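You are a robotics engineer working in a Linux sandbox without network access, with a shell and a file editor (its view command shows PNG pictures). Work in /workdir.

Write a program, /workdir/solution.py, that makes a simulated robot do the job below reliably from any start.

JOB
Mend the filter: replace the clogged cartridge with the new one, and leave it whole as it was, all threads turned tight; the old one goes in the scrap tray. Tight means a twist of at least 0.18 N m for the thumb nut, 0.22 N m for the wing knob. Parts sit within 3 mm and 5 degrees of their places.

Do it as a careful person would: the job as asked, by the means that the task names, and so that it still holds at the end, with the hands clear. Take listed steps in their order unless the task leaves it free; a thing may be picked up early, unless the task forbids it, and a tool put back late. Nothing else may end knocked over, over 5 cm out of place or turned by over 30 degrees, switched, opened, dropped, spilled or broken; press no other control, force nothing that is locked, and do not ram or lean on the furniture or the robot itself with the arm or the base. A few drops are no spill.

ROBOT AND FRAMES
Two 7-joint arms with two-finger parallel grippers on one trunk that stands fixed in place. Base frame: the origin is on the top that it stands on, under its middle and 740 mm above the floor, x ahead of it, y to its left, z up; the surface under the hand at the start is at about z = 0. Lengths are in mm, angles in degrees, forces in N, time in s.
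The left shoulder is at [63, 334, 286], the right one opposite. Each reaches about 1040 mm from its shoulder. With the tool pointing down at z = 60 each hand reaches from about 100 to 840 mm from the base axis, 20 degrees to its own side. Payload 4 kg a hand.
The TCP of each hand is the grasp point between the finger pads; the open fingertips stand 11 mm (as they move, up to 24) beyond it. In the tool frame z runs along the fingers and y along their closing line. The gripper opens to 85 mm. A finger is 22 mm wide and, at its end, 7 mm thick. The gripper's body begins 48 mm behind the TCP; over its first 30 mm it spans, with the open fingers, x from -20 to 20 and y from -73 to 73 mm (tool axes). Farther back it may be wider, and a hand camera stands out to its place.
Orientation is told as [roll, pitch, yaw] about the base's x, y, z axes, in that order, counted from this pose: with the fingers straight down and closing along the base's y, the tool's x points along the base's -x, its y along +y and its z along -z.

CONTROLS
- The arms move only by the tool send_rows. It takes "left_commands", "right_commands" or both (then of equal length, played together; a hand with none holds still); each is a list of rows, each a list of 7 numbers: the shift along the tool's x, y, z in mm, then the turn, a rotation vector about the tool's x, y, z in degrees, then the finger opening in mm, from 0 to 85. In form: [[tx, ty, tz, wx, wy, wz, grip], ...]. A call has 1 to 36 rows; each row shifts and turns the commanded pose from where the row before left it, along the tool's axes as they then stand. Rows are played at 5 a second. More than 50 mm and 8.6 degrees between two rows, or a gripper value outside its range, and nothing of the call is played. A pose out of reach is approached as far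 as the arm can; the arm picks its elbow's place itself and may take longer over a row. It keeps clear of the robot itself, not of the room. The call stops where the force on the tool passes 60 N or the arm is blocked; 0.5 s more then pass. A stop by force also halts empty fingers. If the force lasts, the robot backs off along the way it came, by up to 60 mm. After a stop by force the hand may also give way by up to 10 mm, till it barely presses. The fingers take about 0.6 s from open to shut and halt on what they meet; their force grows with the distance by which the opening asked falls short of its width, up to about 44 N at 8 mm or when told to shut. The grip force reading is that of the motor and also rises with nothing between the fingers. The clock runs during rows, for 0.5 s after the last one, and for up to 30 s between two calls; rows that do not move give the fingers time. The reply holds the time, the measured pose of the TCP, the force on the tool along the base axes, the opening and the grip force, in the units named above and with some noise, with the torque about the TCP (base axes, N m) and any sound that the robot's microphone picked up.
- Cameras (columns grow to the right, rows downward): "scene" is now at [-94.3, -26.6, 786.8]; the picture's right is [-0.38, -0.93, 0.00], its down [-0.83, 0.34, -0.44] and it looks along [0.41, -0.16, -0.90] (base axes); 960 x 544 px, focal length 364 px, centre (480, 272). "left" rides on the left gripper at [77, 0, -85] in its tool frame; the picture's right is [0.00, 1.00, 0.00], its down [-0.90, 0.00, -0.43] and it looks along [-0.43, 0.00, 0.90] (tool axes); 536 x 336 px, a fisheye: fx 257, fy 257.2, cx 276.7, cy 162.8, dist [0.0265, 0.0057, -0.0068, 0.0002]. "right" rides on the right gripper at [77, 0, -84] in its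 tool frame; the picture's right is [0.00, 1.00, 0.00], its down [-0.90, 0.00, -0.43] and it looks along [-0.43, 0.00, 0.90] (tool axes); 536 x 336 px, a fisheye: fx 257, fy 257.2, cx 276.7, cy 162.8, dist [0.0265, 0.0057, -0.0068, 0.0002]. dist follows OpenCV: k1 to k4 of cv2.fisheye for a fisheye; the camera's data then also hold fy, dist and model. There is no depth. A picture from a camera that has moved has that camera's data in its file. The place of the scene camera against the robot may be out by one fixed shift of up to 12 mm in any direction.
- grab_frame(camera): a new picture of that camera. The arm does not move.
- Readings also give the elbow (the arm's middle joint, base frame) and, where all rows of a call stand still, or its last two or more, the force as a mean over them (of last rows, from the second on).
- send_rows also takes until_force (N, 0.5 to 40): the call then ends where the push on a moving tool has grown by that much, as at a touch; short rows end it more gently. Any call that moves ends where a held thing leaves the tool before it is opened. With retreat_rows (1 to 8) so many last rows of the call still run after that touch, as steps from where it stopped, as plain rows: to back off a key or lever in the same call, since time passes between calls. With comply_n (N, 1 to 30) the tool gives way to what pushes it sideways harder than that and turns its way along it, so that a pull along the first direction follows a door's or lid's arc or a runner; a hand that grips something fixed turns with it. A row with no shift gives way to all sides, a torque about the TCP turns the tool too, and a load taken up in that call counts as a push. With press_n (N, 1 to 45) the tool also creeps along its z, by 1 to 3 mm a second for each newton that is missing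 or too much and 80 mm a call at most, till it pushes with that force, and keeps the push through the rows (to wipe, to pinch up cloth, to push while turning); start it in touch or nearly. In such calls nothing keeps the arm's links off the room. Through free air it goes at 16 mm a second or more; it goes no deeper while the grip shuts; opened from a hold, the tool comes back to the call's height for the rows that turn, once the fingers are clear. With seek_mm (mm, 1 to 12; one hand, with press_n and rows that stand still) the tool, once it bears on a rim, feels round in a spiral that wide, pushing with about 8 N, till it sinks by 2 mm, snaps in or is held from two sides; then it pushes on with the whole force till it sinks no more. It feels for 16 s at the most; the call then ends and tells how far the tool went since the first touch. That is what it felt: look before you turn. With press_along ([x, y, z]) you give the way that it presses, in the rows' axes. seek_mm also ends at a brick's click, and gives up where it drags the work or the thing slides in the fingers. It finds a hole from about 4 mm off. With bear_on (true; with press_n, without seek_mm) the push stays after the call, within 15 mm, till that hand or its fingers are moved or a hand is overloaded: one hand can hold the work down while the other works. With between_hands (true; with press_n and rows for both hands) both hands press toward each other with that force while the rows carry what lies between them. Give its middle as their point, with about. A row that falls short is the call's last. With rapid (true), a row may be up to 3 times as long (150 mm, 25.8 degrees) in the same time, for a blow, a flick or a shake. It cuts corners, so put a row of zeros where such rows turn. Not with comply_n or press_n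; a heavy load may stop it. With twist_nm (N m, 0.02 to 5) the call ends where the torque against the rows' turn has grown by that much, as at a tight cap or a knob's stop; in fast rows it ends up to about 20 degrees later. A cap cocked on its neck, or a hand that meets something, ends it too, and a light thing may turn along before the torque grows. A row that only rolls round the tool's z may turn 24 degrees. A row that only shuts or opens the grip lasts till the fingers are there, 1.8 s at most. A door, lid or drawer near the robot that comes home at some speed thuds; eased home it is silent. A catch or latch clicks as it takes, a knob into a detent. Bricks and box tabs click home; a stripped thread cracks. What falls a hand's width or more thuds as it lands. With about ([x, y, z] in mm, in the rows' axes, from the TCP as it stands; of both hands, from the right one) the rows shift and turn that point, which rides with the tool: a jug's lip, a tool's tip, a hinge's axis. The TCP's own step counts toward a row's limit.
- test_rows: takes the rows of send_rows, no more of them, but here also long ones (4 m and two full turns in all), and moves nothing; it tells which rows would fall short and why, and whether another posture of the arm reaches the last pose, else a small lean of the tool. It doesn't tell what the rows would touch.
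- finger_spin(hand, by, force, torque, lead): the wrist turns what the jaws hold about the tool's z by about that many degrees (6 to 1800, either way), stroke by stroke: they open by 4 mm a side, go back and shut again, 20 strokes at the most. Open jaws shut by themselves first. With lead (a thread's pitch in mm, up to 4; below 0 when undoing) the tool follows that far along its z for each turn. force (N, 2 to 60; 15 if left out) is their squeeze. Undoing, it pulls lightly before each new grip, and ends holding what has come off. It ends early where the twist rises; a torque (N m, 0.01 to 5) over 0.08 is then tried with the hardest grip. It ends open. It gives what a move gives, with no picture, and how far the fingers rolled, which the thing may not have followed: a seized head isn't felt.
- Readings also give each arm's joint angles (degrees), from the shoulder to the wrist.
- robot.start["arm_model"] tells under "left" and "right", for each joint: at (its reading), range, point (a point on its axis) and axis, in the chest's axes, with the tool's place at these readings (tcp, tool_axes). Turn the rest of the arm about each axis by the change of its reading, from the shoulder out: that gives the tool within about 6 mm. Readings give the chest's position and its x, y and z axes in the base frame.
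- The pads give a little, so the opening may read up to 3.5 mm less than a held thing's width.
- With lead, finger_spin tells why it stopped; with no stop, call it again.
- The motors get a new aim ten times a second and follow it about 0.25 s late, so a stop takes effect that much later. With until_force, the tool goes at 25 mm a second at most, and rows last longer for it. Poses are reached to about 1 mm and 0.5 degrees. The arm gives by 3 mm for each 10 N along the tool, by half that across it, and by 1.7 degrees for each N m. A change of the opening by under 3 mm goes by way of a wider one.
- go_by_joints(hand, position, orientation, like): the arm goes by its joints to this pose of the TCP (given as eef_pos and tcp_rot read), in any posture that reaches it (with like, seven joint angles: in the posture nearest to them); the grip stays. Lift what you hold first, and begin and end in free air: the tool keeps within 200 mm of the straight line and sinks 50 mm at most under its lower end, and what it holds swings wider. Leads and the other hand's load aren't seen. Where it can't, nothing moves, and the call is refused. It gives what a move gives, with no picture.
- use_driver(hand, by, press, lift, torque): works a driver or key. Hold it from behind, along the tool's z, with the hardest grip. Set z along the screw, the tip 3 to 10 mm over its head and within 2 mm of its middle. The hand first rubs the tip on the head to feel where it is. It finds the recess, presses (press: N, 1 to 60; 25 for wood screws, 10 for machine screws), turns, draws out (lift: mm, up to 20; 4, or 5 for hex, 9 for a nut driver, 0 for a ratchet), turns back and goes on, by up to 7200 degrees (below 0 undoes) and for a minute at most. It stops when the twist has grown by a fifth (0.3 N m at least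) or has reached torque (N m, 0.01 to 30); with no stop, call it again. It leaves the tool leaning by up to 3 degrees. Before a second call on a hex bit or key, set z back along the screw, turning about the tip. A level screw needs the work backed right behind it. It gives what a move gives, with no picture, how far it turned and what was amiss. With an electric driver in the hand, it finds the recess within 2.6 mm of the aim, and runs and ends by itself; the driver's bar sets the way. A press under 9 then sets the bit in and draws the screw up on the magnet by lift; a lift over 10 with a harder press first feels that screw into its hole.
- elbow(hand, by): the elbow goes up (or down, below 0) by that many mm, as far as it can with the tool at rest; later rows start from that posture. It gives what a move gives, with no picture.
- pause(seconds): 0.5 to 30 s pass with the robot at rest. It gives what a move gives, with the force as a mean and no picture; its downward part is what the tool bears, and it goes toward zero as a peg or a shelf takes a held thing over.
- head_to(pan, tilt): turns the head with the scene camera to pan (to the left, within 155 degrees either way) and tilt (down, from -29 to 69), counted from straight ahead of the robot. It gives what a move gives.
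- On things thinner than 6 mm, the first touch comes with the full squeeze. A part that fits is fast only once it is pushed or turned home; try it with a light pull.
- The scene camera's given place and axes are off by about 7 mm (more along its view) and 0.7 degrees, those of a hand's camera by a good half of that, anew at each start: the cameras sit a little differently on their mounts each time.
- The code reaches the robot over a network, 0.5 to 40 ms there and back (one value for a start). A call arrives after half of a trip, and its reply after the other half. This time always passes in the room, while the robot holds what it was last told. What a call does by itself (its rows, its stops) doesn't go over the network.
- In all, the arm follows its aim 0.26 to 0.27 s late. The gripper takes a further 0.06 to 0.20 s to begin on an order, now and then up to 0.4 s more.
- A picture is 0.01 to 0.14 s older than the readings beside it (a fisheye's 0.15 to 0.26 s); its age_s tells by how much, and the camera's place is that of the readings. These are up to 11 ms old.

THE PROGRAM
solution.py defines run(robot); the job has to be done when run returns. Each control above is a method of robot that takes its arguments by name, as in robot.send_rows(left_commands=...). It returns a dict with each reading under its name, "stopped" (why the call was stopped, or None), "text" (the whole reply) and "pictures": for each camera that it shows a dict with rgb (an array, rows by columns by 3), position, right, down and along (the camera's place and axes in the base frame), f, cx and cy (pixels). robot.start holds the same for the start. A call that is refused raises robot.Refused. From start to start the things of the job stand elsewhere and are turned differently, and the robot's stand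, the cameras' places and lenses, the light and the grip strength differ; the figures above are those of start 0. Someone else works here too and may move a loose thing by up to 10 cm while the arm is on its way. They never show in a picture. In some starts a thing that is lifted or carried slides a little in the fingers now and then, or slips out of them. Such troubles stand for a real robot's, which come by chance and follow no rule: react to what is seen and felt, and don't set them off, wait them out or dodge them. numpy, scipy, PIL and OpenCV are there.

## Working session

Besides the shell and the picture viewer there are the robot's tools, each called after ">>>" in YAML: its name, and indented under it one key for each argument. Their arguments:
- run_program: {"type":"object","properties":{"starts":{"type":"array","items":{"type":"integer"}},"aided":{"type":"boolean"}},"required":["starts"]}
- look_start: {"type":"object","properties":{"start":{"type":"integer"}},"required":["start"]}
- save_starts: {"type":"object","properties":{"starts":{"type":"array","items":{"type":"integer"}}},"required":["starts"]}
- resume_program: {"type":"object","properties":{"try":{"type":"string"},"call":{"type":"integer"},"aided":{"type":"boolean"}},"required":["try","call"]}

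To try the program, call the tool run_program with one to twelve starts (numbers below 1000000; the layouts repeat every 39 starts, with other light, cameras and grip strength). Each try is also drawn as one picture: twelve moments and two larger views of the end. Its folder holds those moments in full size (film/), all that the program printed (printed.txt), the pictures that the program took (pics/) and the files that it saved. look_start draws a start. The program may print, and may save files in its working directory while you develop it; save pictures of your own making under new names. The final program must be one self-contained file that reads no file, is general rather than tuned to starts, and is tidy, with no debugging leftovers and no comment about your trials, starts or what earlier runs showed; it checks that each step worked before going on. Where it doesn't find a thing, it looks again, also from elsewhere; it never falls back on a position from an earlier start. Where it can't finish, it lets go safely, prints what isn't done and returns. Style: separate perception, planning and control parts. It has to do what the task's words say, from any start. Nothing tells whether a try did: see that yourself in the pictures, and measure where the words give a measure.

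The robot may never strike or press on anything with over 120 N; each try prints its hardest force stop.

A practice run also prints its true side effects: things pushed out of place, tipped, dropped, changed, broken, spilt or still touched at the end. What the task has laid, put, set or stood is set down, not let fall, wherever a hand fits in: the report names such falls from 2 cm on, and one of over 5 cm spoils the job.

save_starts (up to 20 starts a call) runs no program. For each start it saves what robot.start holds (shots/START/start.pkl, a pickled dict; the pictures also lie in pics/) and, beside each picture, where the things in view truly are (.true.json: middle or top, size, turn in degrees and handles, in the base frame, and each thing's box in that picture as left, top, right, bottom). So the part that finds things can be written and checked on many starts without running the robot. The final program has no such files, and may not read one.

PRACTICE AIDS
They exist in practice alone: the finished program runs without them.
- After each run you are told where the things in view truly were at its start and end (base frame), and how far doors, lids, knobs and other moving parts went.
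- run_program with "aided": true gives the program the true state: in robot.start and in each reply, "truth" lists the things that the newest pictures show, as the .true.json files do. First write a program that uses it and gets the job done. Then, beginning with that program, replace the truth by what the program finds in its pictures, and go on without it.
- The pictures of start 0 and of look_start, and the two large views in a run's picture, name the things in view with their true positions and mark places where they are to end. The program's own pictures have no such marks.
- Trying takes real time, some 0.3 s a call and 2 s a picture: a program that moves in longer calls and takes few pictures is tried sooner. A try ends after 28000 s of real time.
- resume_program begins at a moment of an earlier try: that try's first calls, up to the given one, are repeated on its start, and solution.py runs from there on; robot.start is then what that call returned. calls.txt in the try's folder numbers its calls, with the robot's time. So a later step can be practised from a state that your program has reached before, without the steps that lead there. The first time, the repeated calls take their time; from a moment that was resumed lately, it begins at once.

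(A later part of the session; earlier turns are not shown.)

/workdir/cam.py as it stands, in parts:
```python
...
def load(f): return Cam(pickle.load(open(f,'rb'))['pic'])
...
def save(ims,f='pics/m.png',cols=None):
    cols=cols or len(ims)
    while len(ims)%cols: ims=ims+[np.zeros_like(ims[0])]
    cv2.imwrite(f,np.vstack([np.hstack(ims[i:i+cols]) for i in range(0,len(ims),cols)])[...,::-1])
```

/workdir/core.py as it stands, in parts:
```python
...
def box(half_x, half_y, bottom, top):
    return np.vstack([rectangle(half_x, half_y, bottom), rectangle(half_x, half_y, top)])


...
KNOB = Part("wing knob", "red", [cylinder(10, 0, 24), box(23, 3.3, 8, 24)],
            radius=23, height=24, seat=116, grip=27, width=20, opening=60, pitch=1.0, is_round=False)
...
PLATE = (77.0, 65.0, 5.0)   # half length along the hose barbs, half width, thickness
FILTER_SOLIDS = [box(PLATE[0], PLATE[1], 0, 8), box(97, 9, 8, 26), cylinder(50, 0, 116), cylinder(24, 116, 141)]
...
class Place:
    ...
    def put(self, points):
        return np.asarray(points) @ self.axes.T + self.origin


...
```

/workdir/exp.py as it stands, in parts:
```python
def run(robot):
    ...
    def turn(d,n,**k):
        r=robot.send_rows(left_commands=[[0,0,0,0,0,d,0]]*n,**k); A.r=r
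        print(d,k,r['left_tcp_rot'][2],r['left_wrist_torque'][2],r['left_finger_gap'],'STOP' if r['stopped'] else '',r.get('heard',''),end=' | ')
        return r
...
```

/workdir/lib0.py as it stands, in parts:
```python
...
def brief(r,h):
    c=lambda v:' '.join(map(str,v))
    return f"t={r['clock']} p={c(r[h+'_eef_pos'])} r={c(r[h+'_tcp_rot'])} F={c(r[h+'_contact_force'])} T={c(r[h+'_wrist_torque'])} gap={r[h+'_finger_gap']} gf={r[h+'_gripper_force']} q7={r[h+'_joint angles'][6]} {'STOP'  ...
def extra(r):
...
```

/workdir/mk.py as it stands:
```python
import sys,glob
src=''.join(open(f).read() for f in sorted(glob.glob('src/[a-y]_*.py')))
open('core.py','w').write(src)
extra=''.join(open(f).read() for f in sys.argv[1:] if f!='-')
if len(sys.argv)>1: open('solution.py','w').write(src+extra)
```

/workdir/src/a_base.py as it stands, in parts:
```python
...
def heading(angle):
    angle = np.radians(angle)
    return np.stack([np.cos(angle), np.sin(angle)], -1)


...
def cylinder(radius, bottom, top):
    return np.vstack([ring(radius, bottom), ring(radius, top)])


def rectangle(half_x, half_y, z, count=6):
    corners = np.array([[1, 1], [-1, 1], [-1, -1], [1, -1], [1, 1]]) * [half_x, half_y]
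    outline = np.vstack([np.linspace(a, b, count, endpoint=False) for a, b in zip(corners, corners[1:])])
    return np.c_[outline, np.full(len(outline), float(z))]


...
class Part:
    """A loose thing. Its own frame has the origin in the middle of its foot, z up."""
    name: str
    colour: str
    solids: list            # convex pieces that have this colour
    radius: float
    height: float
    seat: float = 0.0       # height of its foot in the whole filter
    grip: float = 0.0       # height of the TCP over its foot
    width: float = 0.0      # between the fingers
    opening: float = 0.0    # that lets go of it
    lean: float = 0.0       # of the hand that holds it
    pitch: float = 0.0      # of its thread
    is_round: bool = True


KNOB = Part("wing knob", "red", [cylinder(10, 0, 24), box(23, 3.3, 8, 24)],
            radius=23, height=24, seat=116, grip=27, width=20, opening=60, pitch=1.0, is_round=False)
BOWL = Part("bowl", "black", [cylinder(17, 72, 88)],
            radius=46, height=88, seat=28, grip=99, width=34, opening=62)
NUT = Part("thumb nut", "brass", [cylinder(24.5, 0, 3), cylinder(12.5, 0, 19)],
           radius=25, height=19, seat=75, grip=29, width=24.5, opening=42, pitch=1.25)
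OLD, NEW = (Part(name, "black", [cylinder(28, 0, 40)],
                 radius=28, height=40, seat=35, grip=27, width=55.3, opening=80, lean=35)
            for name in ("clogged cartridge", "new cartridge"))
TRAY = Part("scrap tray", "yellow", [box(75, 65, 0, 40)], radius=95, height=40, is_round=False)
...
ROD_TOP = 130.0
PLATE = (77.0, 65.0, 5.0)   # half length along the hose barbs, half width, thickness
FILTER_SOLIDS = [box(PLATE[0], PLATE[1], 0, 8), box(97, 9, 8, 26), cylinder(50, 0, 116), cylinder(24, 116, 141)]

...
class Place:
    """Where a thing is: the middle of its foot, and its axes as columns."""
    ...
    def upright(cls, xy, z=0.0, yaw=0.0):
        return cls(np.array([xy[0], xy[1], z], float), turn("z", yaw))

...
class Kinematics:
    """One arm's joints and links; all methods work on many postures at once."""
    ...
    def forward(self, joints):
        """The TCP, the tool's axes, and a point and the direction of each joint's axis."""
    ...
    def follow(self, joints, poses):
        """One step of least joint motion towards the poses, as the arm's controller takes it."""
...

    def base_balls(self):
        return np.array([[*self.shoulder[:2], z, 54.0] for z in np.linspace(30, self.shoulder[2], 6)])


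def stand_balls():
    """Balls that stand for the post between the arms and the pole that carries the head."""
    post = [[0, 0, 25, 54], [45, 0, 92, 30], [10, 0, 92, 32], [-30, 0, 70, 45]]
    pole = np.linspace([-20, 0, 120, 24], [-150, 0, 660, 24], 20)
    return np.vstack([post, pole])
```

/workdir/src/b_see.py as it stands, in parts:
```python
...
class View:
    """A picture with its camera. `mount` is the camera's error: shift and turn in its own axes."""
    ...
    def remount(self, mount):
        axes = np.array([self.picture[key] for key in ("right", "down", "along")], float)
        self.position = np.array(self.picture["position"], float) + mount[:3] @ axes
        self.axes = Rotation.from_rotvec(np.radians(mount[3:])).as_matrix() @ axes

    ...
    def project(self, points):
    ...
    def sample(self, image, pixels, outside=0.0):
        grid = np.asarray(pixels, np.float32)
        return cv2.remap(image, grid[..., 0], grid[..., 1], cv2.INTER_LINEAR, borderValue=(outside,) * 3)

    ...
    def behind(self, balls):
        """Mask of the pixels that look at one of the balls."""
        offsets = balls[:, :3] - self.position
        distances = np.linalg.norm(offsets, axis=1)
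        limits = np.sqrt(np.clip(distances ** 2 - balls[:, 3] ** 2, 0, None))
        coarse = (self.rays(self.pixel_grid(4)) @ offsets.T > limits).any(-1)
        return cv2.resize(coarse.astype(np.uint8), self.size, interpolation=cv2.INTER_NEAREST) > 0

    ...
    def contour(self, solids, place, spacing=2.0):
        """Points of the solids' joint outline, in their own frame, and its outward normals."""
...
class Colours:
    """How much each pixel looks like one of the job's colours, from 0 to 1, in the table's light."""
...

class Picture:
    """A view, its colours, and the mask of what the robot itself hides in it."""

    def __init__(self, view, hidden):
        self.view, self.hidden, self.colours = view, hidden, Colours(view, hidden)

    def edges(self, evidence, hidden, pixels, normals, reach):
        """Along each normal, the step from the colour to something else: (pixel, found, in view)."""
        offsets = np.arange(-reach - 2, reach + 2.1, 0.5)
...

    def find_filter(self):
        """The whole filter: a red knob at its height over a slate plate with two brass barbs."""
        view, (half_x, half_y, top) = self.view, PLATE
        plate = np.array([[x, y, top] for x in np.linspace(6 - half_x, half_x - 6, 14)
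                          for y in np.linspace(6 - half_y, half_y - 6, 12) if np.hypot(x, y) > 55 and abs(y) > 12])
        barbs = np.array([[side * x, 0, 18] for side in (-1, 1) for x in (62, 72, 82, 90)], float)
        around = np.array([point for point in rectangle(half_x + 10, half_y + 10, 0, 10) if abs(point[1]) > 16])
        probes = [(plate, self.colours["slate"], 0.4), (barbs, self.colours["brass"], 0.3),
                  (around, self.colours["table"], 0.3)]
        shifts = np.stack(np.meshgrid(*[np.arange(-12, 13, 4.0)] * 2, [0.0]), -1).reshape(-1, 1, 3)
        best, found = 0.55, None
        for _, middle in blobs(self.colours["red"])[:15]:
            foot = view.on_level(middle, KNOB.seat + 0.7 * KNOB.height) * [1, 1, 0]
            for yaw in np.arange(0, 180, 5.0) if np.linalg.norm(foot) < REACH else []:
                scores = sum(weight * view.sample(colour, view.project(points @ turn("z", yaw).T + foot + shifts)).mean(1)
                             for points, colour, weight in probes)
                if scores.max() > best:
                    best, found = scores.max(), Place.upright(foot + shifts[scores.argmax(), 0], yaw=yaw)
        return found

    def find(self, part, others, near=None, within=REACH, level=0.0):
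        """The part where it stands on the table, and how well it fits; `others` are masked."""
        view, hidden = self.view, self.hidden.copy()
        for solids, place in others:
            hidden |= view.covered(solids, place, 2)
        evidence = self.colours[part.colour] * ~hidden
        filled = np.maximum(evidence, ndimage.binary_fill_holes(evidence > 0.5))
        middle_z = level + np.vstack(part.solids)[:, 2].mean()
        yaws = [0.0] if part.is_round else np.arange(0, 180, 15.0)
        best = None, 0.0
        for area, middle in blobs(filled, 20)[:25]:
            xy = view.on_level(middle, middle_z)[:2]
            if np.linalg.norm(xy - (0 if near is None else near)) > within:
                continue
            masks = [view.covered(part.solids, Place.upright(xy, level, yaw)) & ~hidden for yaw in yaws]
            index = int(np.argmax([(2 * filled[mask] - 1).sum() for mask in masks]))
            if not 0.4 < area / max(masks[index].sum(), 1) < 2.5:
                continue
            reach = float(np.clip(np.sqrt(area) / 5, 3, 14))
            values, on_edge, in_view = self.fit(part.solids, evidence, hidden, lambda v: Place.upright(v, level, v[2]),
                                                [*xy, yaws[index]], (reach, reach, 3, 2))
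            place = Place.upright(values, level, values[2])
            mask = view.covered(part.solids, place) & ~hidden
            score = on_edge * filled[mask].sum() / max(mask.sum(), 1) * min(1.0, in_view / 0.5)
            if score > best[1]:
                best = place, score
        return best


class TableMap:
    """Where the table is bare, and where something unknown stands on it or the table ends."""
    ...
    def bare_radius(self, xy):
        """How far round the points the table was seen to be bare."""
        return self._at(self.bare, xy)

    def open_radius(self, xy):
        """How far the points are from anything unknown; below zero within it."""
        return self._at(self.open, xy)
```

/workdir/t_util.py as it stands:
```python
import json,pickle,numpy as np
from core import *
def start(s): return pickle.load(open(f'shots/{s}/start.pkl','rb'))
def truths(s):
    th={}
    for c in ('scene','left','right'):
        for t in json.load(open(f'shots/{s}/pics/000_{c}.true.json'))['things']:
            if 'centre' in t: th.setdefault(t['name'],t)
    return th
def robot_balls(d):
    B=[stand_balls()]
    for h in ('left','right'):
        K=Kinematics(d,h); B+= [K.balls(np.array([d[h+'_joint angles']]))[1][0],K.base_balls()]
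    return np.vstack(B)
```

View /workdir/pics/m.png

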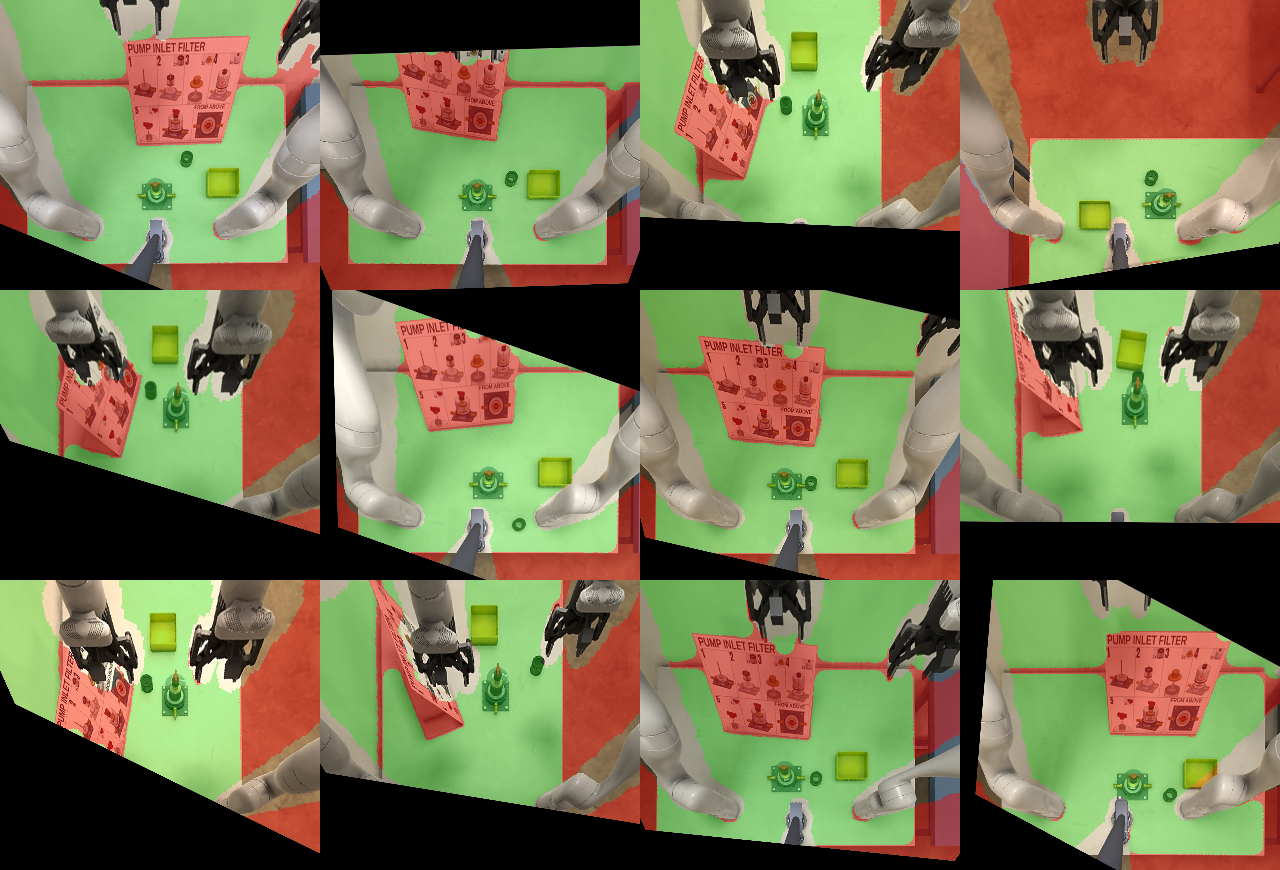

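```bash
cd /workdir && python3 - <<'E'
s=open('src/b_see.py').read()
a=s.index('class Picture:'); b=s.index('    def find_filter(self):')
s=s[:a]+'''class Outline:
    """The outline of some solids in a picture, matched to the edges of their colour."""

    def __init__(self, picture, solids, colour, hidden, placer):
        self.view, self.rgb = picture.view, picture.colours.balanced
        self.solids, self.placer = solids, placer
        self.evidence, self.hidden = picture.colours[colour], hidden.astype(np.float32)

    def match(self, values, reach):
        """Seeks, along each normal, the step from the colour to something else."""
        points, normals = self.view.contour(self.solids, self.placer(values))
        pixels = self.view.project(self.placer(values).put(points))
        offsets = np.arange(-reach - 2, reach + 2.1, 0.5)
        lines = pixels[:, None] + offsets[:, None] * normals[:, None]
        rgb, inside = self.view.sample(self.rgb, lines), self.view.sample(self.evidence, lines)
        covered = self.view.sample(self.hidden, lines, 1.0) > 0
        step = np.linalg.norm(rgb[:, 6:-2] - rgb[:, 2:-6], axis=2)
        fits = inside[:, :-8] * (1 - 0.7 * inside[:, 8:]) * ~(covered[:, :-8] | covered[:, 8:])
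        rows, best = np.arange(len(pixels)), (np.sqrt(step) * fits).argmax(1)
        near = np.clip(best[:, None] + np.arange(-4, 5), 0, step.shape[1] - 1)
        peak = step[rows[:, None], near]
        weights = np.clip(peak - 0.5 * peak.max(1, keepdims=True), 1e-9, None)
        targets = pixels + (offsets[4:-4][near] * weights).sum(1)[:, None] / weights.sum(1)[:, None] * normals
        self.in_view = ~covered[:, len(offsets) // 2 - 4:len(offsets) // 2 + 5].any(1)
        found = (fits[rows, best] > 0.35) & (step[rows, best] > 0.05) & self.in_view
        self.points, self.normals, self.targets = points[found], normals[found], targets[found]

    def gaps(self, values):
        return ((self.view.project(self.placer(values).put(self.points)) - self.targets) * self.normals).sum(1)

    def quality(self, values):
        """The share of the outline in view that lies on an edge; less where little is in view."""
        on_edge = np.count_nonzero(np.abs(self.gaps(values)) < 1.5)
        return on_edge / max(np.count_nonzero(self.in_view), 0.4 * len(self.in_view))


def fit(outlines, guess, leeway, reaches, with_mount=False):
    """The values, within about `leeway` of the guess, that put the outlines on their edges.
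    With `with_mount`, the last six of them are the camera's error."""
    values = guess = np.array(guess, float)

    def misses(trial):
        for outline in outlines if with_mount else []:
            outline.view.remount(trial[-6:])
        return np.concatenate([outline.gaps(trial) for outline in outlines] + [(trial - guess) / leeway])

    for reach in reaches:
        for outline in outlines:
            outline.match(values, reach)
        values = least_squares(misses, values, loss="soft_l1", f_scale=0.5, max_nfev=15).x
        misses(values)
    return values


def calibrate(pictures, guess):
    """The filter's place, the knob's yaw and the hand camera's error, from views of the whole filter."""
    def plate(values):
        return Place.upright(values, 0.0, values[2])

    def knob(values):
        return Place.upright(values, KNOB.seat, values[3])

    outlines = []
    for picture in pictures:
        above_plate = picture.hidden | picture.view.covered(FILTER_SOLIDS[1:], guess, 4)
        outlines.append(Outline(picture, [box(*PLATE[:2], 0, PLATE[2])], "slate", above_plate, plate))
    leeway = np.array([30, 30, 30, 90, 4, 4, 4, 0.6, 0.6, 0.6])
    values = fit(outlines, [*guess.xy, guess.yaw, 0, *np.zeros(6)], leeway, (12, 8, 4), with_mount=True)
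    values[3] = max(np.arange(0, 180, 5.0), key=lambda yaw: sum(
        picture.colours["red"][picture.view.covered(KNOB.solids, Place.upright(values, KNOB.seat, yaw))].mean()
        for picture in pictures))
    outlines += [Outline(picture, KNOB.solids, "red", picture.hidden, knob) for picture in pictures]
    values = fit(outlines, values, leeway, (6, 3, 2), with_mount=True)
    quality = np.mean([outline.quality(values) for outline in outlines])
    return plate(values), values[3], values[-6:], quality


def finger_solids(gap):
    """The fingers of a hand with this opening, in the tool's frame."""
    tip = 11 + 13 * np.sqrt(max(0.0, 1 - (gap / 85) ** 2))
    solids = []
    for side in (-1, 1):
        pad = box(11.5, 4, tip - 40, tip) + [0, side * (gap / 2 + 4), 0]
        link = np.vstack([rectangle(14, 10, tip - 24) + [0, side * (gap / 2 + 14), 0],
                          rectangle(20, 24, -50) + [0, side * (gap / 4 + 32), 0]])
        solids += [pad, link]
    return solids + [box(20, 73, -80, -48)]


class Picture:
    """A view, its colours, and the mask of what the robot itself hides in it."""

    def __init__(self, view, hidden):
        self.view, self.hidden, self.colours = view, hidden, Colours(view, hidden)

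'''+s[b:]
old=s[s.index("            values, on_edge, in_view = self.fit("):s.index("            if score > best[1]:")]
s=s.replace(old,'''            outline = Outline(self, part.solids, part.colour, hidden, lambda v: Place.upright(v, level, v[2]))
            values = fit([outline], [*xy, yaws[index]], 100.0, (reach, reach, 3, 2))
            place = outline.placer(values)
            mask = view.covered(part.solids, place) & ~hidden
            score = outline.quality(values) * filled[mask].sum() / max(mask.sum(), 1)
''')
open('src/b_see.py','w').write(s)
E
python3 mk.py; cat >> t_util.py <<'E'
def tool_of(pic):
    ax=np.array([pic['right'],pic['down'],pic['along']],float)
    loc=np.array([[0,1,0],[-.9025,0,-.4306],[-.4306,0,.9025]])
    R=ax.T@loc; p=np.array(pic['position'])-R@[76.4,0.4,-84.7]
    return Place(p,R)
def handpic(f,gap=85,mount=np.zeros(6)):
    d=pickle.load(open(f,'rb')); pic=d['pic']; r=d['r']
    gap=r.get('left_finger_gap',gap)
    v=View(pic,mount); T=tool_of(pic)
    hid=v.covered(finger_solids(gap),T,2)
    return Picture(v,hid),T
def draw(P,items,centre=None,half=70,k=3,gamma=.7):
    v=P.view; im=(255*(v.rgb/255)**gamma).astype(np.uint8)
    im[P.hidden]=im[P.hidden]*.7+np.array([0,0,70])
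    im=cv2.resize(im,None,fx=k,fy=k,interpolation=cv2.INTER_CUBIC)
    for solids,place in items:
        pts,_=v.contour(solids,place)
        for u in (v.project(place.put(pts))+.5)*k-.5: cv2.circle(im,tuple(int(round(x)) for x in u),1,(0,255,0),-1) if k>2 else cv2.circle(im,tuple(int(round(x)) for x in u),0,(0,255,0),-1)
    if centre is not None:
        u=(v.project(centre)*k).astype(int); h=half*k
        im=cv2.copyMakeBorder(im,h,h,h,h,cv2.BORDER_CONSTANT); u=np.clip(u,0,[v.size[0]*k,v.size[1]*k]); im=im[u[1]:u[1]+2*h,u[0]:u[0]+2*h]
    return im
from cam import save
np.set_printoptions(precision=2,suppress=True,linewidth=200)
E
cat > t3.py <<'E'
from t_util import *
import time
Ps=[]
for i in range(6):
    P,T=handpic(f'runs/004_start0/a{i}.pkl'); f=P.find_filter(); print(i,T.origin,T.yaw,f and (f.xy,f.yaw)); Ps.append(P)
t=time.time()
pl,ky,m,q=calibrate(Ps,f); print(pl.xy,pl.yaw,ky,m,q,time.time()-t)
save([draw(P,[([box(*PLATE[:2],0,PLATE[2])],pl),(KNOB.solids,Place.upright(pl.xy,116,ky))],[215,0,70],half=120,k=2) for P in Ps],cols=3)
E
python3 t3.py
```

```text
0 [214.24  -1.27 330.02] -179.97438260469704 (array([215.87,  -0.91]), np.float64(89.99999999999999))
1 [211.96   0.02 218.57] 179.98800086148714 (array([214.6 ,  -1.31]), np.float64(89.99999999999999))
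2 [213.15   1.74 169.26] -179.94970925794172 (array([211.13,  -1.74]), np.float64(89.99999999999999))
3 [216.68   0.4  218.47] 90.06147909607884 (array([213.7 ,   0.78]), np.float64(89.99999999999999))
4 [213.19   2.19 164.69] 90.20344964650148 (array([214.03,   3.14]), np.float64(89.99999999999999))
5 [216.78  85.02 150.83] 90.06197623999145 (array([210.22,  10.16]), np.float64(85.0))
[214.91  -0.38] 90.12035140917565 90.15522826403217 [ 2.26  0.07 -2.42  0.57  0.34  0.02] 0.7427929463997517 1.3769335746765137
```

View /workdir/pics/m.png

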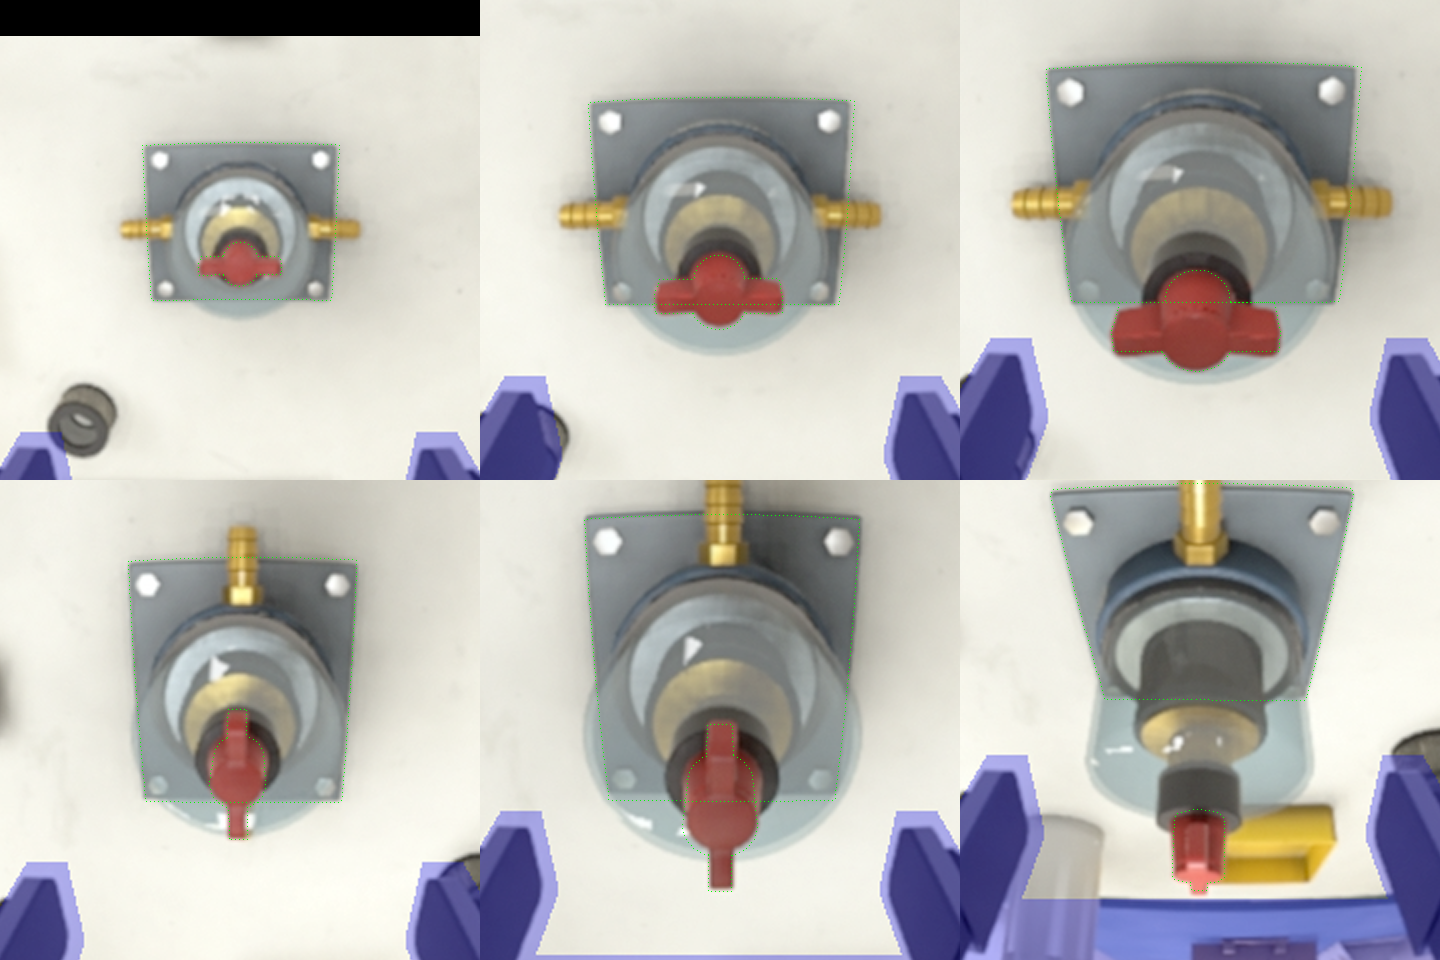

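```bash
cd /workdir && cat > src/c_plan.py <<'E'


# ======================================================================================
# Planning
# ======================================================================================

class World:
    """What is known of the things. A part is fitted in the filter, loose on the table, or neither."""

    UNKNOWN_TOP = 275.0

    def __init__(self):
        self.filter = None
        self.table = None
        self.fitted = {OLD, NUT, BOWL, KNOB}
        self.loose = {}

    def seat_of(self, part):
        return Place.upright(self.filter.xy, part.seat, self.filter.yaw)

    def things(self, without=None):
        """The solids and place of everything that is known."""
        things = [(FILTER_SOLIDS, self.filter)] + [([part.body], self.seat_of(part)) for part in self.fitted]
        return things + [([part.body], place) for part, place in self.loose.items() if part is not without]

    def blocks(self, without=()):
        """Upright blocks with round corners: (place, half sides, corner radius, top)."""
        blocks = [(self.filter, PLATE[:2], 0, 10), (self.filter, (97, 9), 0, 26)]
        if "filter" not in without:
            blocks += [(self.filter, (0, 0), 50, 36), (self.filter, (0, 0), 4, ROD_TOP)]
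            blocks += [(self.filter, (0, 0), part.radius, part.seat + part.height) for part in self.fitted]
        for part, place in self.loose.items():
            if part is TRAY and part not in without:
                blocks.append((place, (75, 65), 0, part.height))
            elif part not in without:
                body = place.put(part.body)
                middle = body.mean(0)
                radius = np.linalg.norm((body - middle)[:, :2], axis=1).max()
                blocks.append((Place.upright(middle), (0, 0), radius, body[:, 2].max()))
        return blocks

    def distance(self, points, without=()):
        """From the points to the nearest thing on the table; below zero within one."""
        distance = np.full(points.shape[:-1], 1000.0)
        if self.filter is None:
            return distance
        gaps = [(self.table.open_radius(points[..., :2]), points[..., 2] - self.UNKNOWN_TOP)] if self.table else []
        for place, halves, radius, top in self.blocks(without):
            beyond = np.abs((points - place.origin) @ place.axes)[..., :2] - halves
            aside = np.linalg.norm(np.maximum(beyond, 0), axis=-1) + np.minimum(beyond.max(-1), 0) - radius
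            gaps.append((aside, points[..., 2] - top))
        for aside, above in gaps:
            outside = np.hypot(np.maximum(aside, 0), np.maximum(above, 0))
            distance = np.minimum(distance, outside + np.minimum(np.maximum(aside, above), 0))
        return distance


def densify(routes, step, angle):
    """Poses along routes (..., waypoints, 5), at most `step` mm and `angle` degrees apart."""
    poses = []
    for start, end in zip(np.moveaxis(routes, -2, 0), np.moveaxis(routes, -2, 0)[1:]):
        change = end - start
        count = max(np.linalg.norm(change[..., :3], axis=-1).max() / step,
                    np.linalg.norm(change[..., 3:], axis=-1).max() / angle)
        poses += [start + share * change for share in np.linspace(0, 1, int(np.ceil(count - 1e-6)) + 1)[1:]]
    return np.stack(poses or [routes[..., -1, :]], -2)


class Planner:
    """Chooses among routes for one arm by following each with the arm's model."""

    UNFIT = 1500.0      # a route that costs more would hit something or leave the arm's reach
    STROKE = 180.0

    def __init__(self, kinematics, world, robot_balls):
        self.kinematics, self.world, self.robot_balls = kinematics, world, robot_balls

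    def costs(self, joints, routes, without=()):
        """For each route: nearness to joint limits and obstacles, elbow swing, and turning time."""
        kinematics, count = self.kinematics, len(routes)
        joints = np.tile(joints, (count, 1))
        spare, clear, miss, swing = np.full(count, 99.0), np.full(count, 99.0), np.zeros(count), np.zeros(count)
        for poses in densify(routes, 45, 20).transpose(1, 0, 2):
            joints = kinematics.follow(kinematics.follow(joints, poses), poses)
            tcp, balls = kinematics.balls(joints)
            room = np.minimum(joints - kinematics.limits[:, 0], kinematics.limits[:, 1] - joints)
            spare = np.minimum(spare, (room + [0, 0, 0, 8, 0, 4, 0]).min(1))
            miss = np.maximum(miss, np.linalg.norm(tcp - poses[:, :3], axis=1))
            clear = np.minimum(clear, self._clearance(balls, without))
            swing = np.maximum(swing, np.abs(kinematics.elbow_swing(joints)))
        turning = np.abs(np.diff(routes[..., 3], axis=1)).sum(1)
        return (4 * np.maximum(20 - spare, 0) ** 2 + 0.5 * np.maximum(35 - clear, 0) ** 2
                + 60 * np.maximum(-clear, 0) + 200 * np.maximum(miss - 3, 0)
                + 0.01 * np.maximum(swing - 70, 0) ** 2 + 0.1 * turning + 0.003 * joints[:, 6] ** 2)

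    def _clearance(self, balls, without):
        centres, radii, hand = balls[..., :3], balls[..., 3], len(Kinematics.HAND)
        gaps = [self.world.distance(centres, without) - radii, centres[:, 4:, 2] - radii[:, 4:] + 15]
        for own, others in ((balls, self.robot_balls), (balls[:, :hand], self.kinematics.base_balls())):
            between = np.linalg.norm(own[..., None, :3] - others[:, :3], axis=-1) - own[..., 3:] - others[:, 3]
            gaps.append(between.min(-1) - 10)
        return np.concatenate(gaps, 1).min(1)

    def route(self, joints, here, goal, hover, travel, leans=(0,), yaws=None, without=()):
        """The best way up to `travel`, across, and down to `hover` over the goal, and its cost.
        The hand must also be able to go on down to the goal."""
        yaws = here[3] + np.arange(-330, 331, 15.0) if yaws is None else np.asarray(yaws)
        routes = np.array([[here, [*here[:2], max(here[2], travel), *here[3:]],
                            [*goal[:2], max(hover, travel), yaw, lean], [*goal[:2], hover, yaw, lean],
                            [*goal, yaw, lean]] for lean in leans for yaw in yaws])
        costs = self.costs(joints, routes, without) + 8 * np.abs(routes[:, -1, 4] - leans[0])
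        return routes[costs.argmin(), :-1], costs.min()

    def stroke_end(self, joints, here, way):
        """The yaw at which half-turn strokes one way (+1 undoes) had best end."""
        ends = here[3] + way * np.arange(0, 1.2 * self.STROKE, 15.0)
        routes = np.array([[here] + [[*here[:3], end - way * back, 0] for back in (0, self.STROKE, self.STROKE / 2)]
                           for end in ends])
        return ends[self.costs(joints, routes, ("filter",)).argmin()]

    def parking_spots(self, part):
        """Bare spots near the filter where the arm can work on the part from above, the best first."""
        world = self.world
        spots = np.vstack([world.filter.xy + radius * heading(np.arange(0, 360, 10.0))
                           for radius in np.arange(130, 400, 20)])
        low, high = (np.c_[spots, np.full(len(spots), z)] for z in (0.0, 85.0))
        fixed = np.vstack([self.robot_balls, self.kinematics.base_balls()])
        fixed = fixed[fixed[:, 2] < 350]
        from_robot = (np.linalg.norm(spots[:, None] - fixed[:, :2], axis=-1) - fixed[:, 3]).min(1)
        reach = np.linalg.norm(spots - self.kinematics.shoulder[:2], axis=1)
        shortfalls = [part.radius + 55 - world.distance(low), part.radius + 70 - world.distance(high),
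                      130 - from_robot, 130 - world.table.open_radius(spots), 330 - reach, reach - 640,
                      3 * (part.radius + 25 - world.table.bare_radius(spots))]
        costs = np.linalg.norm(spots - world.filter.xy, axis=1) + 4 * np.maximum(shortfalls, 0).sum(0)
        return spots[np.argsort(costs)]
E
python3 - <<'E'
s=open('/workdir/src/a_base.py').read()
s=s.replace('''    is_round: bool = True
''','''    is_round: bool = True

    @property
    def body(self):
        """One convex piece that holds all of it."""
        return cylinder(self.radius, 0, self.height) if self.is_round else np.vstack(self.solids)
''')
s=s.replace("FILTER_SOLIDS = [box(PLATE[0], PLATE[1], 0, 8), box(97, 9, 8, 26), cylinder(50, 0, 116), cylinder(24, 116, 141)]","FILTER_SOLIDS = [box(*PLATE[:2], 0, 8), box(97, 9, 8, 26), cylinder(50, 0, 36), cylinder(4, 0, ROD_TOP)]")
s=s.replace('''    def base_balls(self):''','''    def elbow_swing(self, joints):
        """How far the elbow is from the upright plane through the shoulder and the wrist."""
        points = self.forward(joints)[2]
        wrist, elbow = (points[:, joint, :2] - points[:, 1, :2] for joint in (5, 3))
        return (wrist[:, 0] * elbow[:, 1] - wrist[:, 1] * elbow[:, 0]) / np.linalg.norm(wrist, axis=1)

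    def base_balls(self):''')
open('/workdir/src/a_base.py','w').write(s)
s=open('/workdir/src/b_see.py').read()
s=s.replace("picture.view.covered(FILTER_SOLIDS[1:], guess, 4)","picture.view.covered([*FILTER_SOLIDS[1:], cylinder(46, 0, 110)], guess, 4)")
open('/workdir/src/b_see.py','w').write(s)
E
python3 mk.py; cat > t4.py <<'E'
# offline walk through the itinerary with the arm model
from t_util import *
import time,sys
def sim(K,q,route):
    q=q[None]
    for p in densify(np.array(route),10,4): q=K.follow(q,p[None])
    return K.follow(q,p[None])[0]
def pose_of(d,h): return np.array([*d[h+'_eef_pos'],d[h+'_tcp_rot'][2],0.])
for s in (map(int,sys.argv[1:]) if sys.argv[1:] else range(39)):
    d=start(s); th=truths(s); t0=time.time()
    v=View(d['pictures']['scene']); B=robot_balls(d); B[:,3]+=12; P=Picture(v,v.behind(B))
    f=P.find_filter(); v.position[:2]+=th['wing knob']['centre'][:2]-f.xy; f=P.find_filter()
    Ks={h:Kinematics(d,h) for h in ('left','right')}; rest={}
    for h,sg in (('left',1),('right',-1)):
        pl=Planner(Ks[h],World(),stand_balls()); q=np.array(d[h+'_joint angles'])
        r,c=pl.route(q,pose_of(d,h),[380,sg*320,450],450,0); rest[h]=(sim(Ks[h],q,r),r[-1],c)
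    for h,o in (('left','right'),('right','left')):
        W=World(); W.filter=f
        W.loose[TRAY]=P.find(TRAY,W.things())[0]; W.loose[NEW]=Place.upright(th['new cartridge']['centre'])
        W.table=TableMap(P,W.things(),f.xy)
        K=Ks[h]; pl=Planner(K,W,np.vstack([stand_balls(),Ks[o].base_balls(),Ks[o].balls(rest[o][0][None])[1][0]]))
        q,here,_=rest[h]; log=[]
        def go(name,goal,hover,travel,**k):
            global q,here
            r,c=pl.route(q,here,goal,hover,travel,**k); q=sim(K,q,r); here=r[-1]; log.append((name,int(c),int(K.elbow_swing(q[None])[0])))
        def strokes(way):
            global q,here
            e=pl.stroke_end(q,here,way); r=np.array([here,[*here[:3],e,0],[*here[:3],e-way*180,0],[*here[:3],e,0]]); c=pl.costs(q,r[None],('filter',))[0]; q=sim(K,q,r); here=r[-1]; log.append(('str',int(c),int(q[6])))
        F=('filter',); spots={}
        go('f',[*f.xy,143],200,300,without=F)
        for p in (KNOB,BOWL,NUT):
            tv=250 if p is BOWL else 190
            go('f',[*f.xy,p.seat+p.grip],190,190,without=F,yaws=f.yaw+180*np.arange(-3,4) if p is KNOB else None)
            if p.pitch: strokes(1)
            W.fitted.discard(p); sp=pl.parking_spots(p)[0]; spots[p]=sp
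            go('park',[*sp,p.grip],p.grip+15,tv); W.loose[p]=Place.upright(sp,0,here[3])
        go('old',[*f.xy,62],175,190,leans=(35,),without=F); W.fitted.discard(OLD)
        go('tray',[*W.loose[TRAY].xy,31],110,190,leans=(35,45,55),yaws=W.loose[TRAY].yaw+90*np.arange(-6,7),without=(TRAY,)); log.append(here[4])
        go('new',[*W.loose[NEW].xy,27],125,190,leans=(35,),without=(NEW,)); del W.loose[NEW]
        go('seat',[*f.xy,62],175,190,leans=(35,),without=F); W.fitted.add(NEW)
        for p in (NUT,BOWL,KNOB):
            go('get',[*spots[p],p.grip],125,190,without=(p,),yaws=W.loose[p].yaw+180*np.arange(-3,4) if p is KNOB else None); del W.loose[p]
            go('f',[*f.xy,p.seat+p.grip],190,250 if p is BOWL else 190,without=F); W.fitted.add(p)
            if p.pitch: strokes(-1)
        print(s,h[0],int(rest[h][2]),'sum',sum(l[1] for l in log if type(l)==tuple),[l for l in log if type(l)==tuple and l[1]>150],'swing',max(abs(l[2]) for l in log if type(l)==tuple and l[0]!='str'),[l for l in log if type(l)!=tuple][0],[list(map(int,x)) for x in spots.values()] if len(sys.argv)>1 else '',round(time.time()-t0,1))
E
python3 t4.py 2>&1 | cut -c1-190
```

```text
0 l 17 sum 514 [] swing 114 35.0  7.5
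0 r 17 sum 11056 [('park', 425, -5), ('f', 311, -1), ('park', 394, 0), ('f', 312, -1), ('park', 257, -38), ('old', 199, -47), ('tray', 3337, -120), ('new', 3495, -26), ('seat', 242, -56), ('
1 l 25 sum 9061 [('f', 270, 81), ('str', 472, -158), ('park', 220, 178), ('old', 860, 300), ('tray', 895, 278), ('new', 1948, 308), ('seat', 819, 297), ('get', 560, 260), ('f', 456, 207), ('
1 r 17 sum 4661 [('str', 167, 143), ('park', 637, 9), ('f', 595, 9), ('str', 152, 128), ('park', 287, -76), ('old', 218, -65), ('get', 295, -76), ('get', 596, 31), ('f', 689, 34)] swing 88 3
2 l 17 sum 528 [] swing 120 35.0  7.3
2 r 17 sum 5774 [('park', 302, -29), ('f', 188, -7), ('park', 395, -9), ('f', 312, -7), ('park', 392, 1), ('old', 340, -68), ('tray', 886, -72), ('new', 757, -43), ('get', 388, 3), ('f', 161
3 l 17 sum 869 [('new', 313, 68)] swing 68 35.0  7.7
3 r 17 sum 6549 [('park', 596, -44), ('f', 483, -29), ('park', 297, -15), ('f', 235, -15), ('old', 192, -91), ('tray', 1330, -171), ('new', 814, -121), ('seat', 180, -86), ('get', 302, -19),
4 l 17 sum 1106 [('old', 225, 136), ('new', 157, 142)] swing 142 35.0  7.3
4 r 17 sum 752 [('new', 222, -122)] swing 122 35.0  14.2
5 l 17 sum 6645 [('str', 260, -155), ('old', 672, 303), ('tray', 627, 41), ('new', 1427, 291), ('seat', 592, 302), ('get', 551, 291), ('f', 477, 281), ('str', 468, 29), ('get', 450, 250), ('
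5 r 43 sum 139175 [('f', 194, -200), ('str', 265, 4), ('park', 588, -159), ('f', 502, -154), ('str', 301, 3), ('park', 271, -228), ('old', 319, -124), ('tray', 3470, -75), ('new', 3201, -306
6 l 17 sum 275847 [('f', 9390, 14), ('f', 9619, 32), ('str', 6941, -43), ('park', 36625, -15), ('f', 35191, 28), ('park', 26129, 134), ('f', 23736, 17), ('str', 7024, -55), ('park', 48585, 4
6 r 50 sum 1338 [('seat', 183, -88)] swing 141 45.0  15.5
7 l 17 sum 59939 [('old', 1873, 31), ('tray', 988, 162), ('new', 6728, 186), ('seat', 2401, 180), ('get', 13143, 86), ('f', 9313, 19), ('str', 4986, -7), ('get', 6330, -6), ('f', 4225, 11), 
7 r 16 sum 10986 [('park', 681, -108), ('f', 638, -120), ('park', 493, -181), ('old', 347, -188), ('tray', 1544, -284), ('new', 2011, -212), ('seat', 1302, -262), ('get', 680, -182), ('f', 7
8 l 29 sum 1469 [('old', 187, 167), ('new', 300, 140), ('seat', 351, 169)] swing 169 35.0  8.2
8 r 17 sum 8693 [('new', 3525, 37), ('seat', 3658, 87), ('get', 981, -29)] swing 87 35.0  15.6
9 l 17 sum 12445 [('str', 191, -59), ('str', 195, -59), ('park', 2318, 7), ('old', 2317, 2), ('tray', 580, 297), ('new', 720, -16), ('get', 2316, 57), ('f', 2314, 67), ('str', 183, 38), ('st
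9 r 17 sum 6533 [('f', 499, 43), ('f', 499, 64), ('str', 166, 49), ('f', 674, 24), ('f', 970, 24), ('new', 516, -66), ('f', 986, 22), ('str', 172, -78), ('f', 648, 57), ('f', 446, 78), ('str
10 l 17 sum 1613 [('tray', 428, 75), ('new', 273, 114)] swing 114 35.0  7.9
10 r 36 sum 15028 [('f', 185, -197), ('str', 257, 5), ('park', 215, -207), ('f', 190, -199), ('park', 166, -196), ('f', 158, -179), ('str', 271, 4), ('park', 591, -160), ('old', 573, -108), 
11 l 17 sum 31054 [('park', 175, 82), ('f', 391, 60), ('old', 432, 253), ('tray', 343, 12), ('seat', 377, 44), ('get', 2250, -8), ('f', 2434, -2), ('str', 4073, -5), ('get', 6551, 22), ('f',
11 r 48 sum 5680 [('f', 152, -185), ('str', 204, -4), ('park', 209, -172), ('f', 161, -161), ('str', 220, -5), ('park', 183, -183), ('old', 438, -277), ('tray', 561, -297), ('new', 581, -240
12 l 17 sum 677 [] swing 84 35.0  7.1
12 r 17 sum 7450 [('park', 176, -113), ('f', 155, -109), ('park', 555, -119), ('old', 590, -107), ('tray', 1695, -298), ('new', 1068, -284), ('seat', 515, -238), ('get', 820, -119), ('f', 46
13 l 17 sum 1117 [('old', 205, 152), ('tray', 162, 53), ('seat', 152, 165), ('get', 154, 115)] swing 165 35.0  7.2
13 r 17 sum 4258 [('park', 240, -69), ('old', 177, -59), ('tray', 1337, -49), ('new', 1176, -31), ('get', 234, -38), ('get', 152, -62)] swing 69 55.0  13.5
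14 l 17 sum 712 [] swing 155 35.0  7.8
14 r 158 sum 6997 [('tray', 3248, 24), ('new', 2810, 24)] swing 105 55.0  15.5
15 l 20 sum 62634 [('f', 417, -79), ('f', 471, -181), ('str', 504, 23), ('park', 412, -125), ('f', 531, 59), ('park', 9204, -93), ('f', 7032, -137), ('str', 370, 13), ('park', 311, -108), ('
15 r 17 sum 4752 [('park', 214, -113), ('f', 167, -47), ('park', 611, -106), ('f', 425, -63), ('old', 155, -100), ('tray', 151, -107), ('new', 256, -150), ('seat', 157, -33), ('get', 1079, -
16 l 17 sum 3128 [('park', 363, 65), ('f', 243, 35), ('park', 157, 46), ('old', 211, 77), ('tray', 644, 73), ('new', 337, 97), ('seat', 184, 75), ('get', 157, 42), ('get', 359, 54)] swing 97
16 r 45 sum 6617 [('str', 190, -3), ('park', 511, -147), ('f', 462, -137), ('str', 235, 7), ('park', 197, -187), ('old', 242, -94), ('tray', 2079, -43), ('new', 555, -80), ('str', 289, -157)
17 l 17 sum 3036 [('new', 769, 279), ('seat', 482, 273), ('get', 411, 227), ('f', 240, 211), ('str', 211, 21), ('get', 194, 161), ('str', 159, -2)] swing 279 35.0  6.5
17 r 130 sum 17022 [('park', 1670, 69), ('f', 1658, 63), ('tray', 1816, -59), ('new', 3971, -78), ('seat', 2095, -72), ('str', 521, 11), ('get', 253, -96), ('f', 178, -106), ('get', 1876, -6
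18 l 17 sum 449035 [('f', 10841, 11), ('f', 11010, 39), ('str', 7040, -45), ('park', 27343, 110), ('f', 25902, 3), ('park', 44444, 50), ('f', 41664, -6), ('str', 7307, -170), ('park', 27051,
18 r 17 sum 430 [] swing 77 45.0  15.2
19 l 17 sum 831 [('seat', 175, 186), ('get', 154, 133)] swing 186 35.0  8.0
19 r 56 sum 15071 [('str', 205, 130), ('park', 1678, 71), ('f', 1662, 65), ('park', 249, 33), ('f', 181, 50), ('str', 221, 145), ('park', 153, 42), ('old', 192, 5), ('tray', 4623, 61), ('new
20 l 223 sum 2406 [('new', 1124, 36), ('seat', 225, 203), ('get', 198, 174)] swing 203 35.0  8.4
20 r 17 sum 6242 [('tray', 168, 163), ('new', 3602, 50), ('seat', 2122, 52)] swing 163 35.0  14.6
21 l 17 sum 10275 [('f', 9050, -13), ('f', 295, 39), ('park', 170, 46), ('tray', 225, -51), ('f', 211, 9)] swing 63 55.0  7.8
21 r 17 sum 263 [] swing 41 35.0  15.9
22 l 17 sum 1366 [('new', 553, -35), ('seat', 343, -33)] swing 126 35.0  8.4
22 r 48 sum 6581 [('park', 750, -18), ('f', 522, -1), ('park', 266, -6), ('f', 199, 1), ('park', 551, 15), ('old', 492, -96), ('tray', 161, -95), ('new', 367, -94), ('seat', 210, -90), ('get
23 l 17 sum 1143 [('park', 157, -10), ('get', 152, 4), ('f', 164, 7)] swing 98 35.0  8.9
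23 r 17 sum 1394 [('tray', 457, -28), ('new', 243, -129), ('seat', 193, -78)] swing 129 35.0  17.6
24 l 17 sum 1482 [('old', 270, 225), ('tray', 247, 90), ('seat', 295, 233), ('get', 273, 132)] swing 233 35.0  8.9
24 r 17 sum 26689 [('str', 158, -1), ('str', 169, -2), ('park', 495, -137), ('old', 500, -70), ('tray', 1283, -20), ('new', 1620, -53), ('seat', 337, -55), ('get', 1208, 34), ('f', 1521, 34)
25 l 17 sum 481874 [('f', 9375, 3), ('f', 9586, 37), ('str', 7048, 20), ('park', 24418, -53), ('f', 23160, 2), ('park', 26285, 123), ('f', 23785, 1), ('str', 7116, 23), ('park', 48782, 73), 
25 r 18 sum 762 [('new', 214, 3)] swing 109 35.0  14.8
26 l 17 sum 15562 [('f', 401, -35), ('f', 411, -18), ('park', 168, 83), ('f', 583, -51), ('park', 1190, 98), ('f', 1396, -63), ('park', 431, 137), ('old', 1270, 313), ('tray', 957, 19), ('ne
26 r 17 sum 2402 [('tray', 499, -286), ('new', 493, -169), ('get', 180, -68), ('f', 257, -13), ('get', 185, -17)] swing 286 35.0  13.6
27 l 17 sum 802 [('new', 269, 0)] swing 131 35.0  6.3
27 r 123 sum 6242 [('tray', 2649, 8), ('new', 2549, -14), ('seat', 455, -5)] swing 87 55.0  11.8
28 l 17 sum 1169616 [('f', 9495, 9), ('f', 11644, -19), ('str', 11905, -207), ('park', 45800, -15), ('f', 44343, -26), ('park', 26535, 58), ('f', 24397, -37), ('str', 16904, -218), ('park', 
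28 r 17 sum 426 [('tray', 151, 47)] swing 53 45.0  13.1
29 l 17 sum 375611 [('f', 9746, 26), ('f', 12906, 67), ('str', 8576, 16), ('park', 53780, -64), ('f', 46690, -34), ('park', 29421, 13), ('f', 26462, -42), ('str', 26693, -232), ('park', 5656
29 r 164 sum 1790 [('str', 168, 146), ('str', 161, 146), ('seat', 242, 180)] swing 180 45.0  15.1
30 l 17 sum 3705 [('park', 214, 93), ('park', 376, 97), ('old', 381, 21), ('tray', 567, 36), ('new', 471, 0), ('seat', 370, 23), ('get', 372, 96), ('f', 152, 72), ('get', 221, 136)] swing 13
30 r 17 sum 3267 [('park', 232, -117), ('f', 230, -113), ('str', 154, 7), ('old', 159, -168), ('tray', 809, -291), ('new', 574, 84), ('get', 188, -5), ('f', 204, -4)] swing 291 35.0  15.5
31 l 17 sum 52625 [('f', 8466, 5), ('park', 153, 11), ('park', 4424, 29), ('old', 4416, 37), ('tray', 3781, -51), ('new', 3612, 4), ('seat', 13088, 42), ('get', 9870, -9), ('f', 4413, -4), (
31 r 65 sum 819 [] swing 116 45.0  14.9
32 l 17 sum 772 [('seat', 208, -106)] swing 131 35.0  8.2
32 r 17 sum 667 [('tray', 157, 75)] swing 84 35.0  15.5
33 l 17 sum 7235 [('park', 1549, 24), ('old', 1612, -23), ('tray', 184, 124), ('new', 364, -27), ('get', 1552, 22), ('f', 1547, 33)] swing 124 35.0  8.0
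33 r 153 sum 10459 [('str', 176, 137), ('park', 631, -17), ('f', 509, 46), ('park', 277, 30), ('f', 205, 45), ('str', 193, 152), ('park', 557, 16), ('old', 557, -16), ('tray', 2251, 2), ('ne
34 l 17 sum 4082 [('park', 310, 55), ('f', 178, 39), ('park', 348, 96), ('old', 469, 8), ('tray', 651, 168), ('new', 625, -11), ('seat', 391, 9), ('get', 349, 51), ('get', 326, 69)] swing 16
34 r 17 sum 1897 [('tray', 445, -267), ('new', 591, 45)] swing 267 35.0  12.9
35 l 21 sum 1942 [('new', 1338, 61)] swing 106 35.0  6.8
35 r 161 sum 19522 [('park', 3928, 80), ('f', 3792, 83), ('tray', 2208, 13), ('new', 1096, 49), ('get', 3803, 91), ('f', 4042, 86)] swing 94 35.0  12.7
36 l 16 sum 6125 [('str', 209, -154), ('old', 621, 293), ('tray', 539, 263), ('new', 947, 308), ('seat', 568, 301), ('get', 552, 250), ('f', 371, 189), ('str', 473, -25), ('get', 398, 222), 
36 r 67 sum 78705 [('f', 219, -208), ('str', 287, 3), ('park', 606, -163), ('f', 518, -165), ('str', 322, 1), ('park', 305, -242), ('old', 360, -139), ('tray', 2948, -184), ('new', 1425, -17
37 l 60 sum 1483 [('tray', 318, -15), ('new', 445, 47), ('seat', 368, 32)] swing 47 35.0  8.1
37 r 17 sum 6787 [('park', 224, -72), ('park', 279, -50), ('f', 193, -26), ('old', 197, -71), ('tray', 1941, -57), ('new', 2209, -97), ('seat', 200, -74), ('get', 300, -46), ('f', 183, -43),
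38 l 25 sum 5565 [('park', 326, 36), ('f', 250, 32), ('park', 587, 29), ('old', 634, 154), ('tray', 787, 34), ('new', 506, 119), ('seat', 269, 153), ('get', 639, 58), ('f', 358, 43), ('get',
38 r 17 sum 3481 [('tray', 1484, -147), ('new', 1412, -90), ('seat', 177, -86)] swing 147 55.0  13.7
```

```bash
cd /workdir && grep -h "elbow" runs/*/printed.txt | cut -c1-330 | head; grep -h -B1 -A1 "elbow" runs/*/calls.txt | cut -c1-160 | head -20
```

```text
dict_keys(['stopped', 'text', 'clock', 'left_eef_pos', 'left_tcp_rot', 'left_contact_force', 'left_wrist_torque', 'left_finger_gap', 'left_gripper_force', 'left_joint angles', 'left_elbow', 'right_eef_pos', 'right_tcp_rot', 'right_contact_force', 'right_wrist_torque', 'right_finger_gap', 'right_gripper_force', 'right_joint angle
dict_keys(['stopped', 'text', 'clock', 'left_eef_pos', 'left_tcp_rot', 'left_contact_force', 'left_wrist_torque', 'left_finger_gap', 'left_gripper_force', 'left_joint angles', 'left_elbow', 'right_eef_pos', 'right_tcp_rot', 'right_contact_force', 'right_wrist_torque', 'right_finger_gap', 'right_gripper_force', 'right_joint angle
left_elbow: [432.9, 158.8, 379.2]
right_elbow: [151.6, -273.8, 694.6]
elbow {'hand': 'left', 'by': 200} t=3.7 p=215.4 -1.3 330.7 r=0.0 0.0 0.0 F=0.2 -0.4 0.5 T=0.0 -0.02 0.02 gap=85.1 gf=0.1 q7=113.3  ['left hand out of reach, approached as far as the arm can: row 1']
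left_elbow: [100.4, 269.0, 698.5]
right_elbow: [151.8, -270.4, 692.6]
6 2.9 s send_rows
7 3.7 s elbow
8 13.4 s go_by_joints
```

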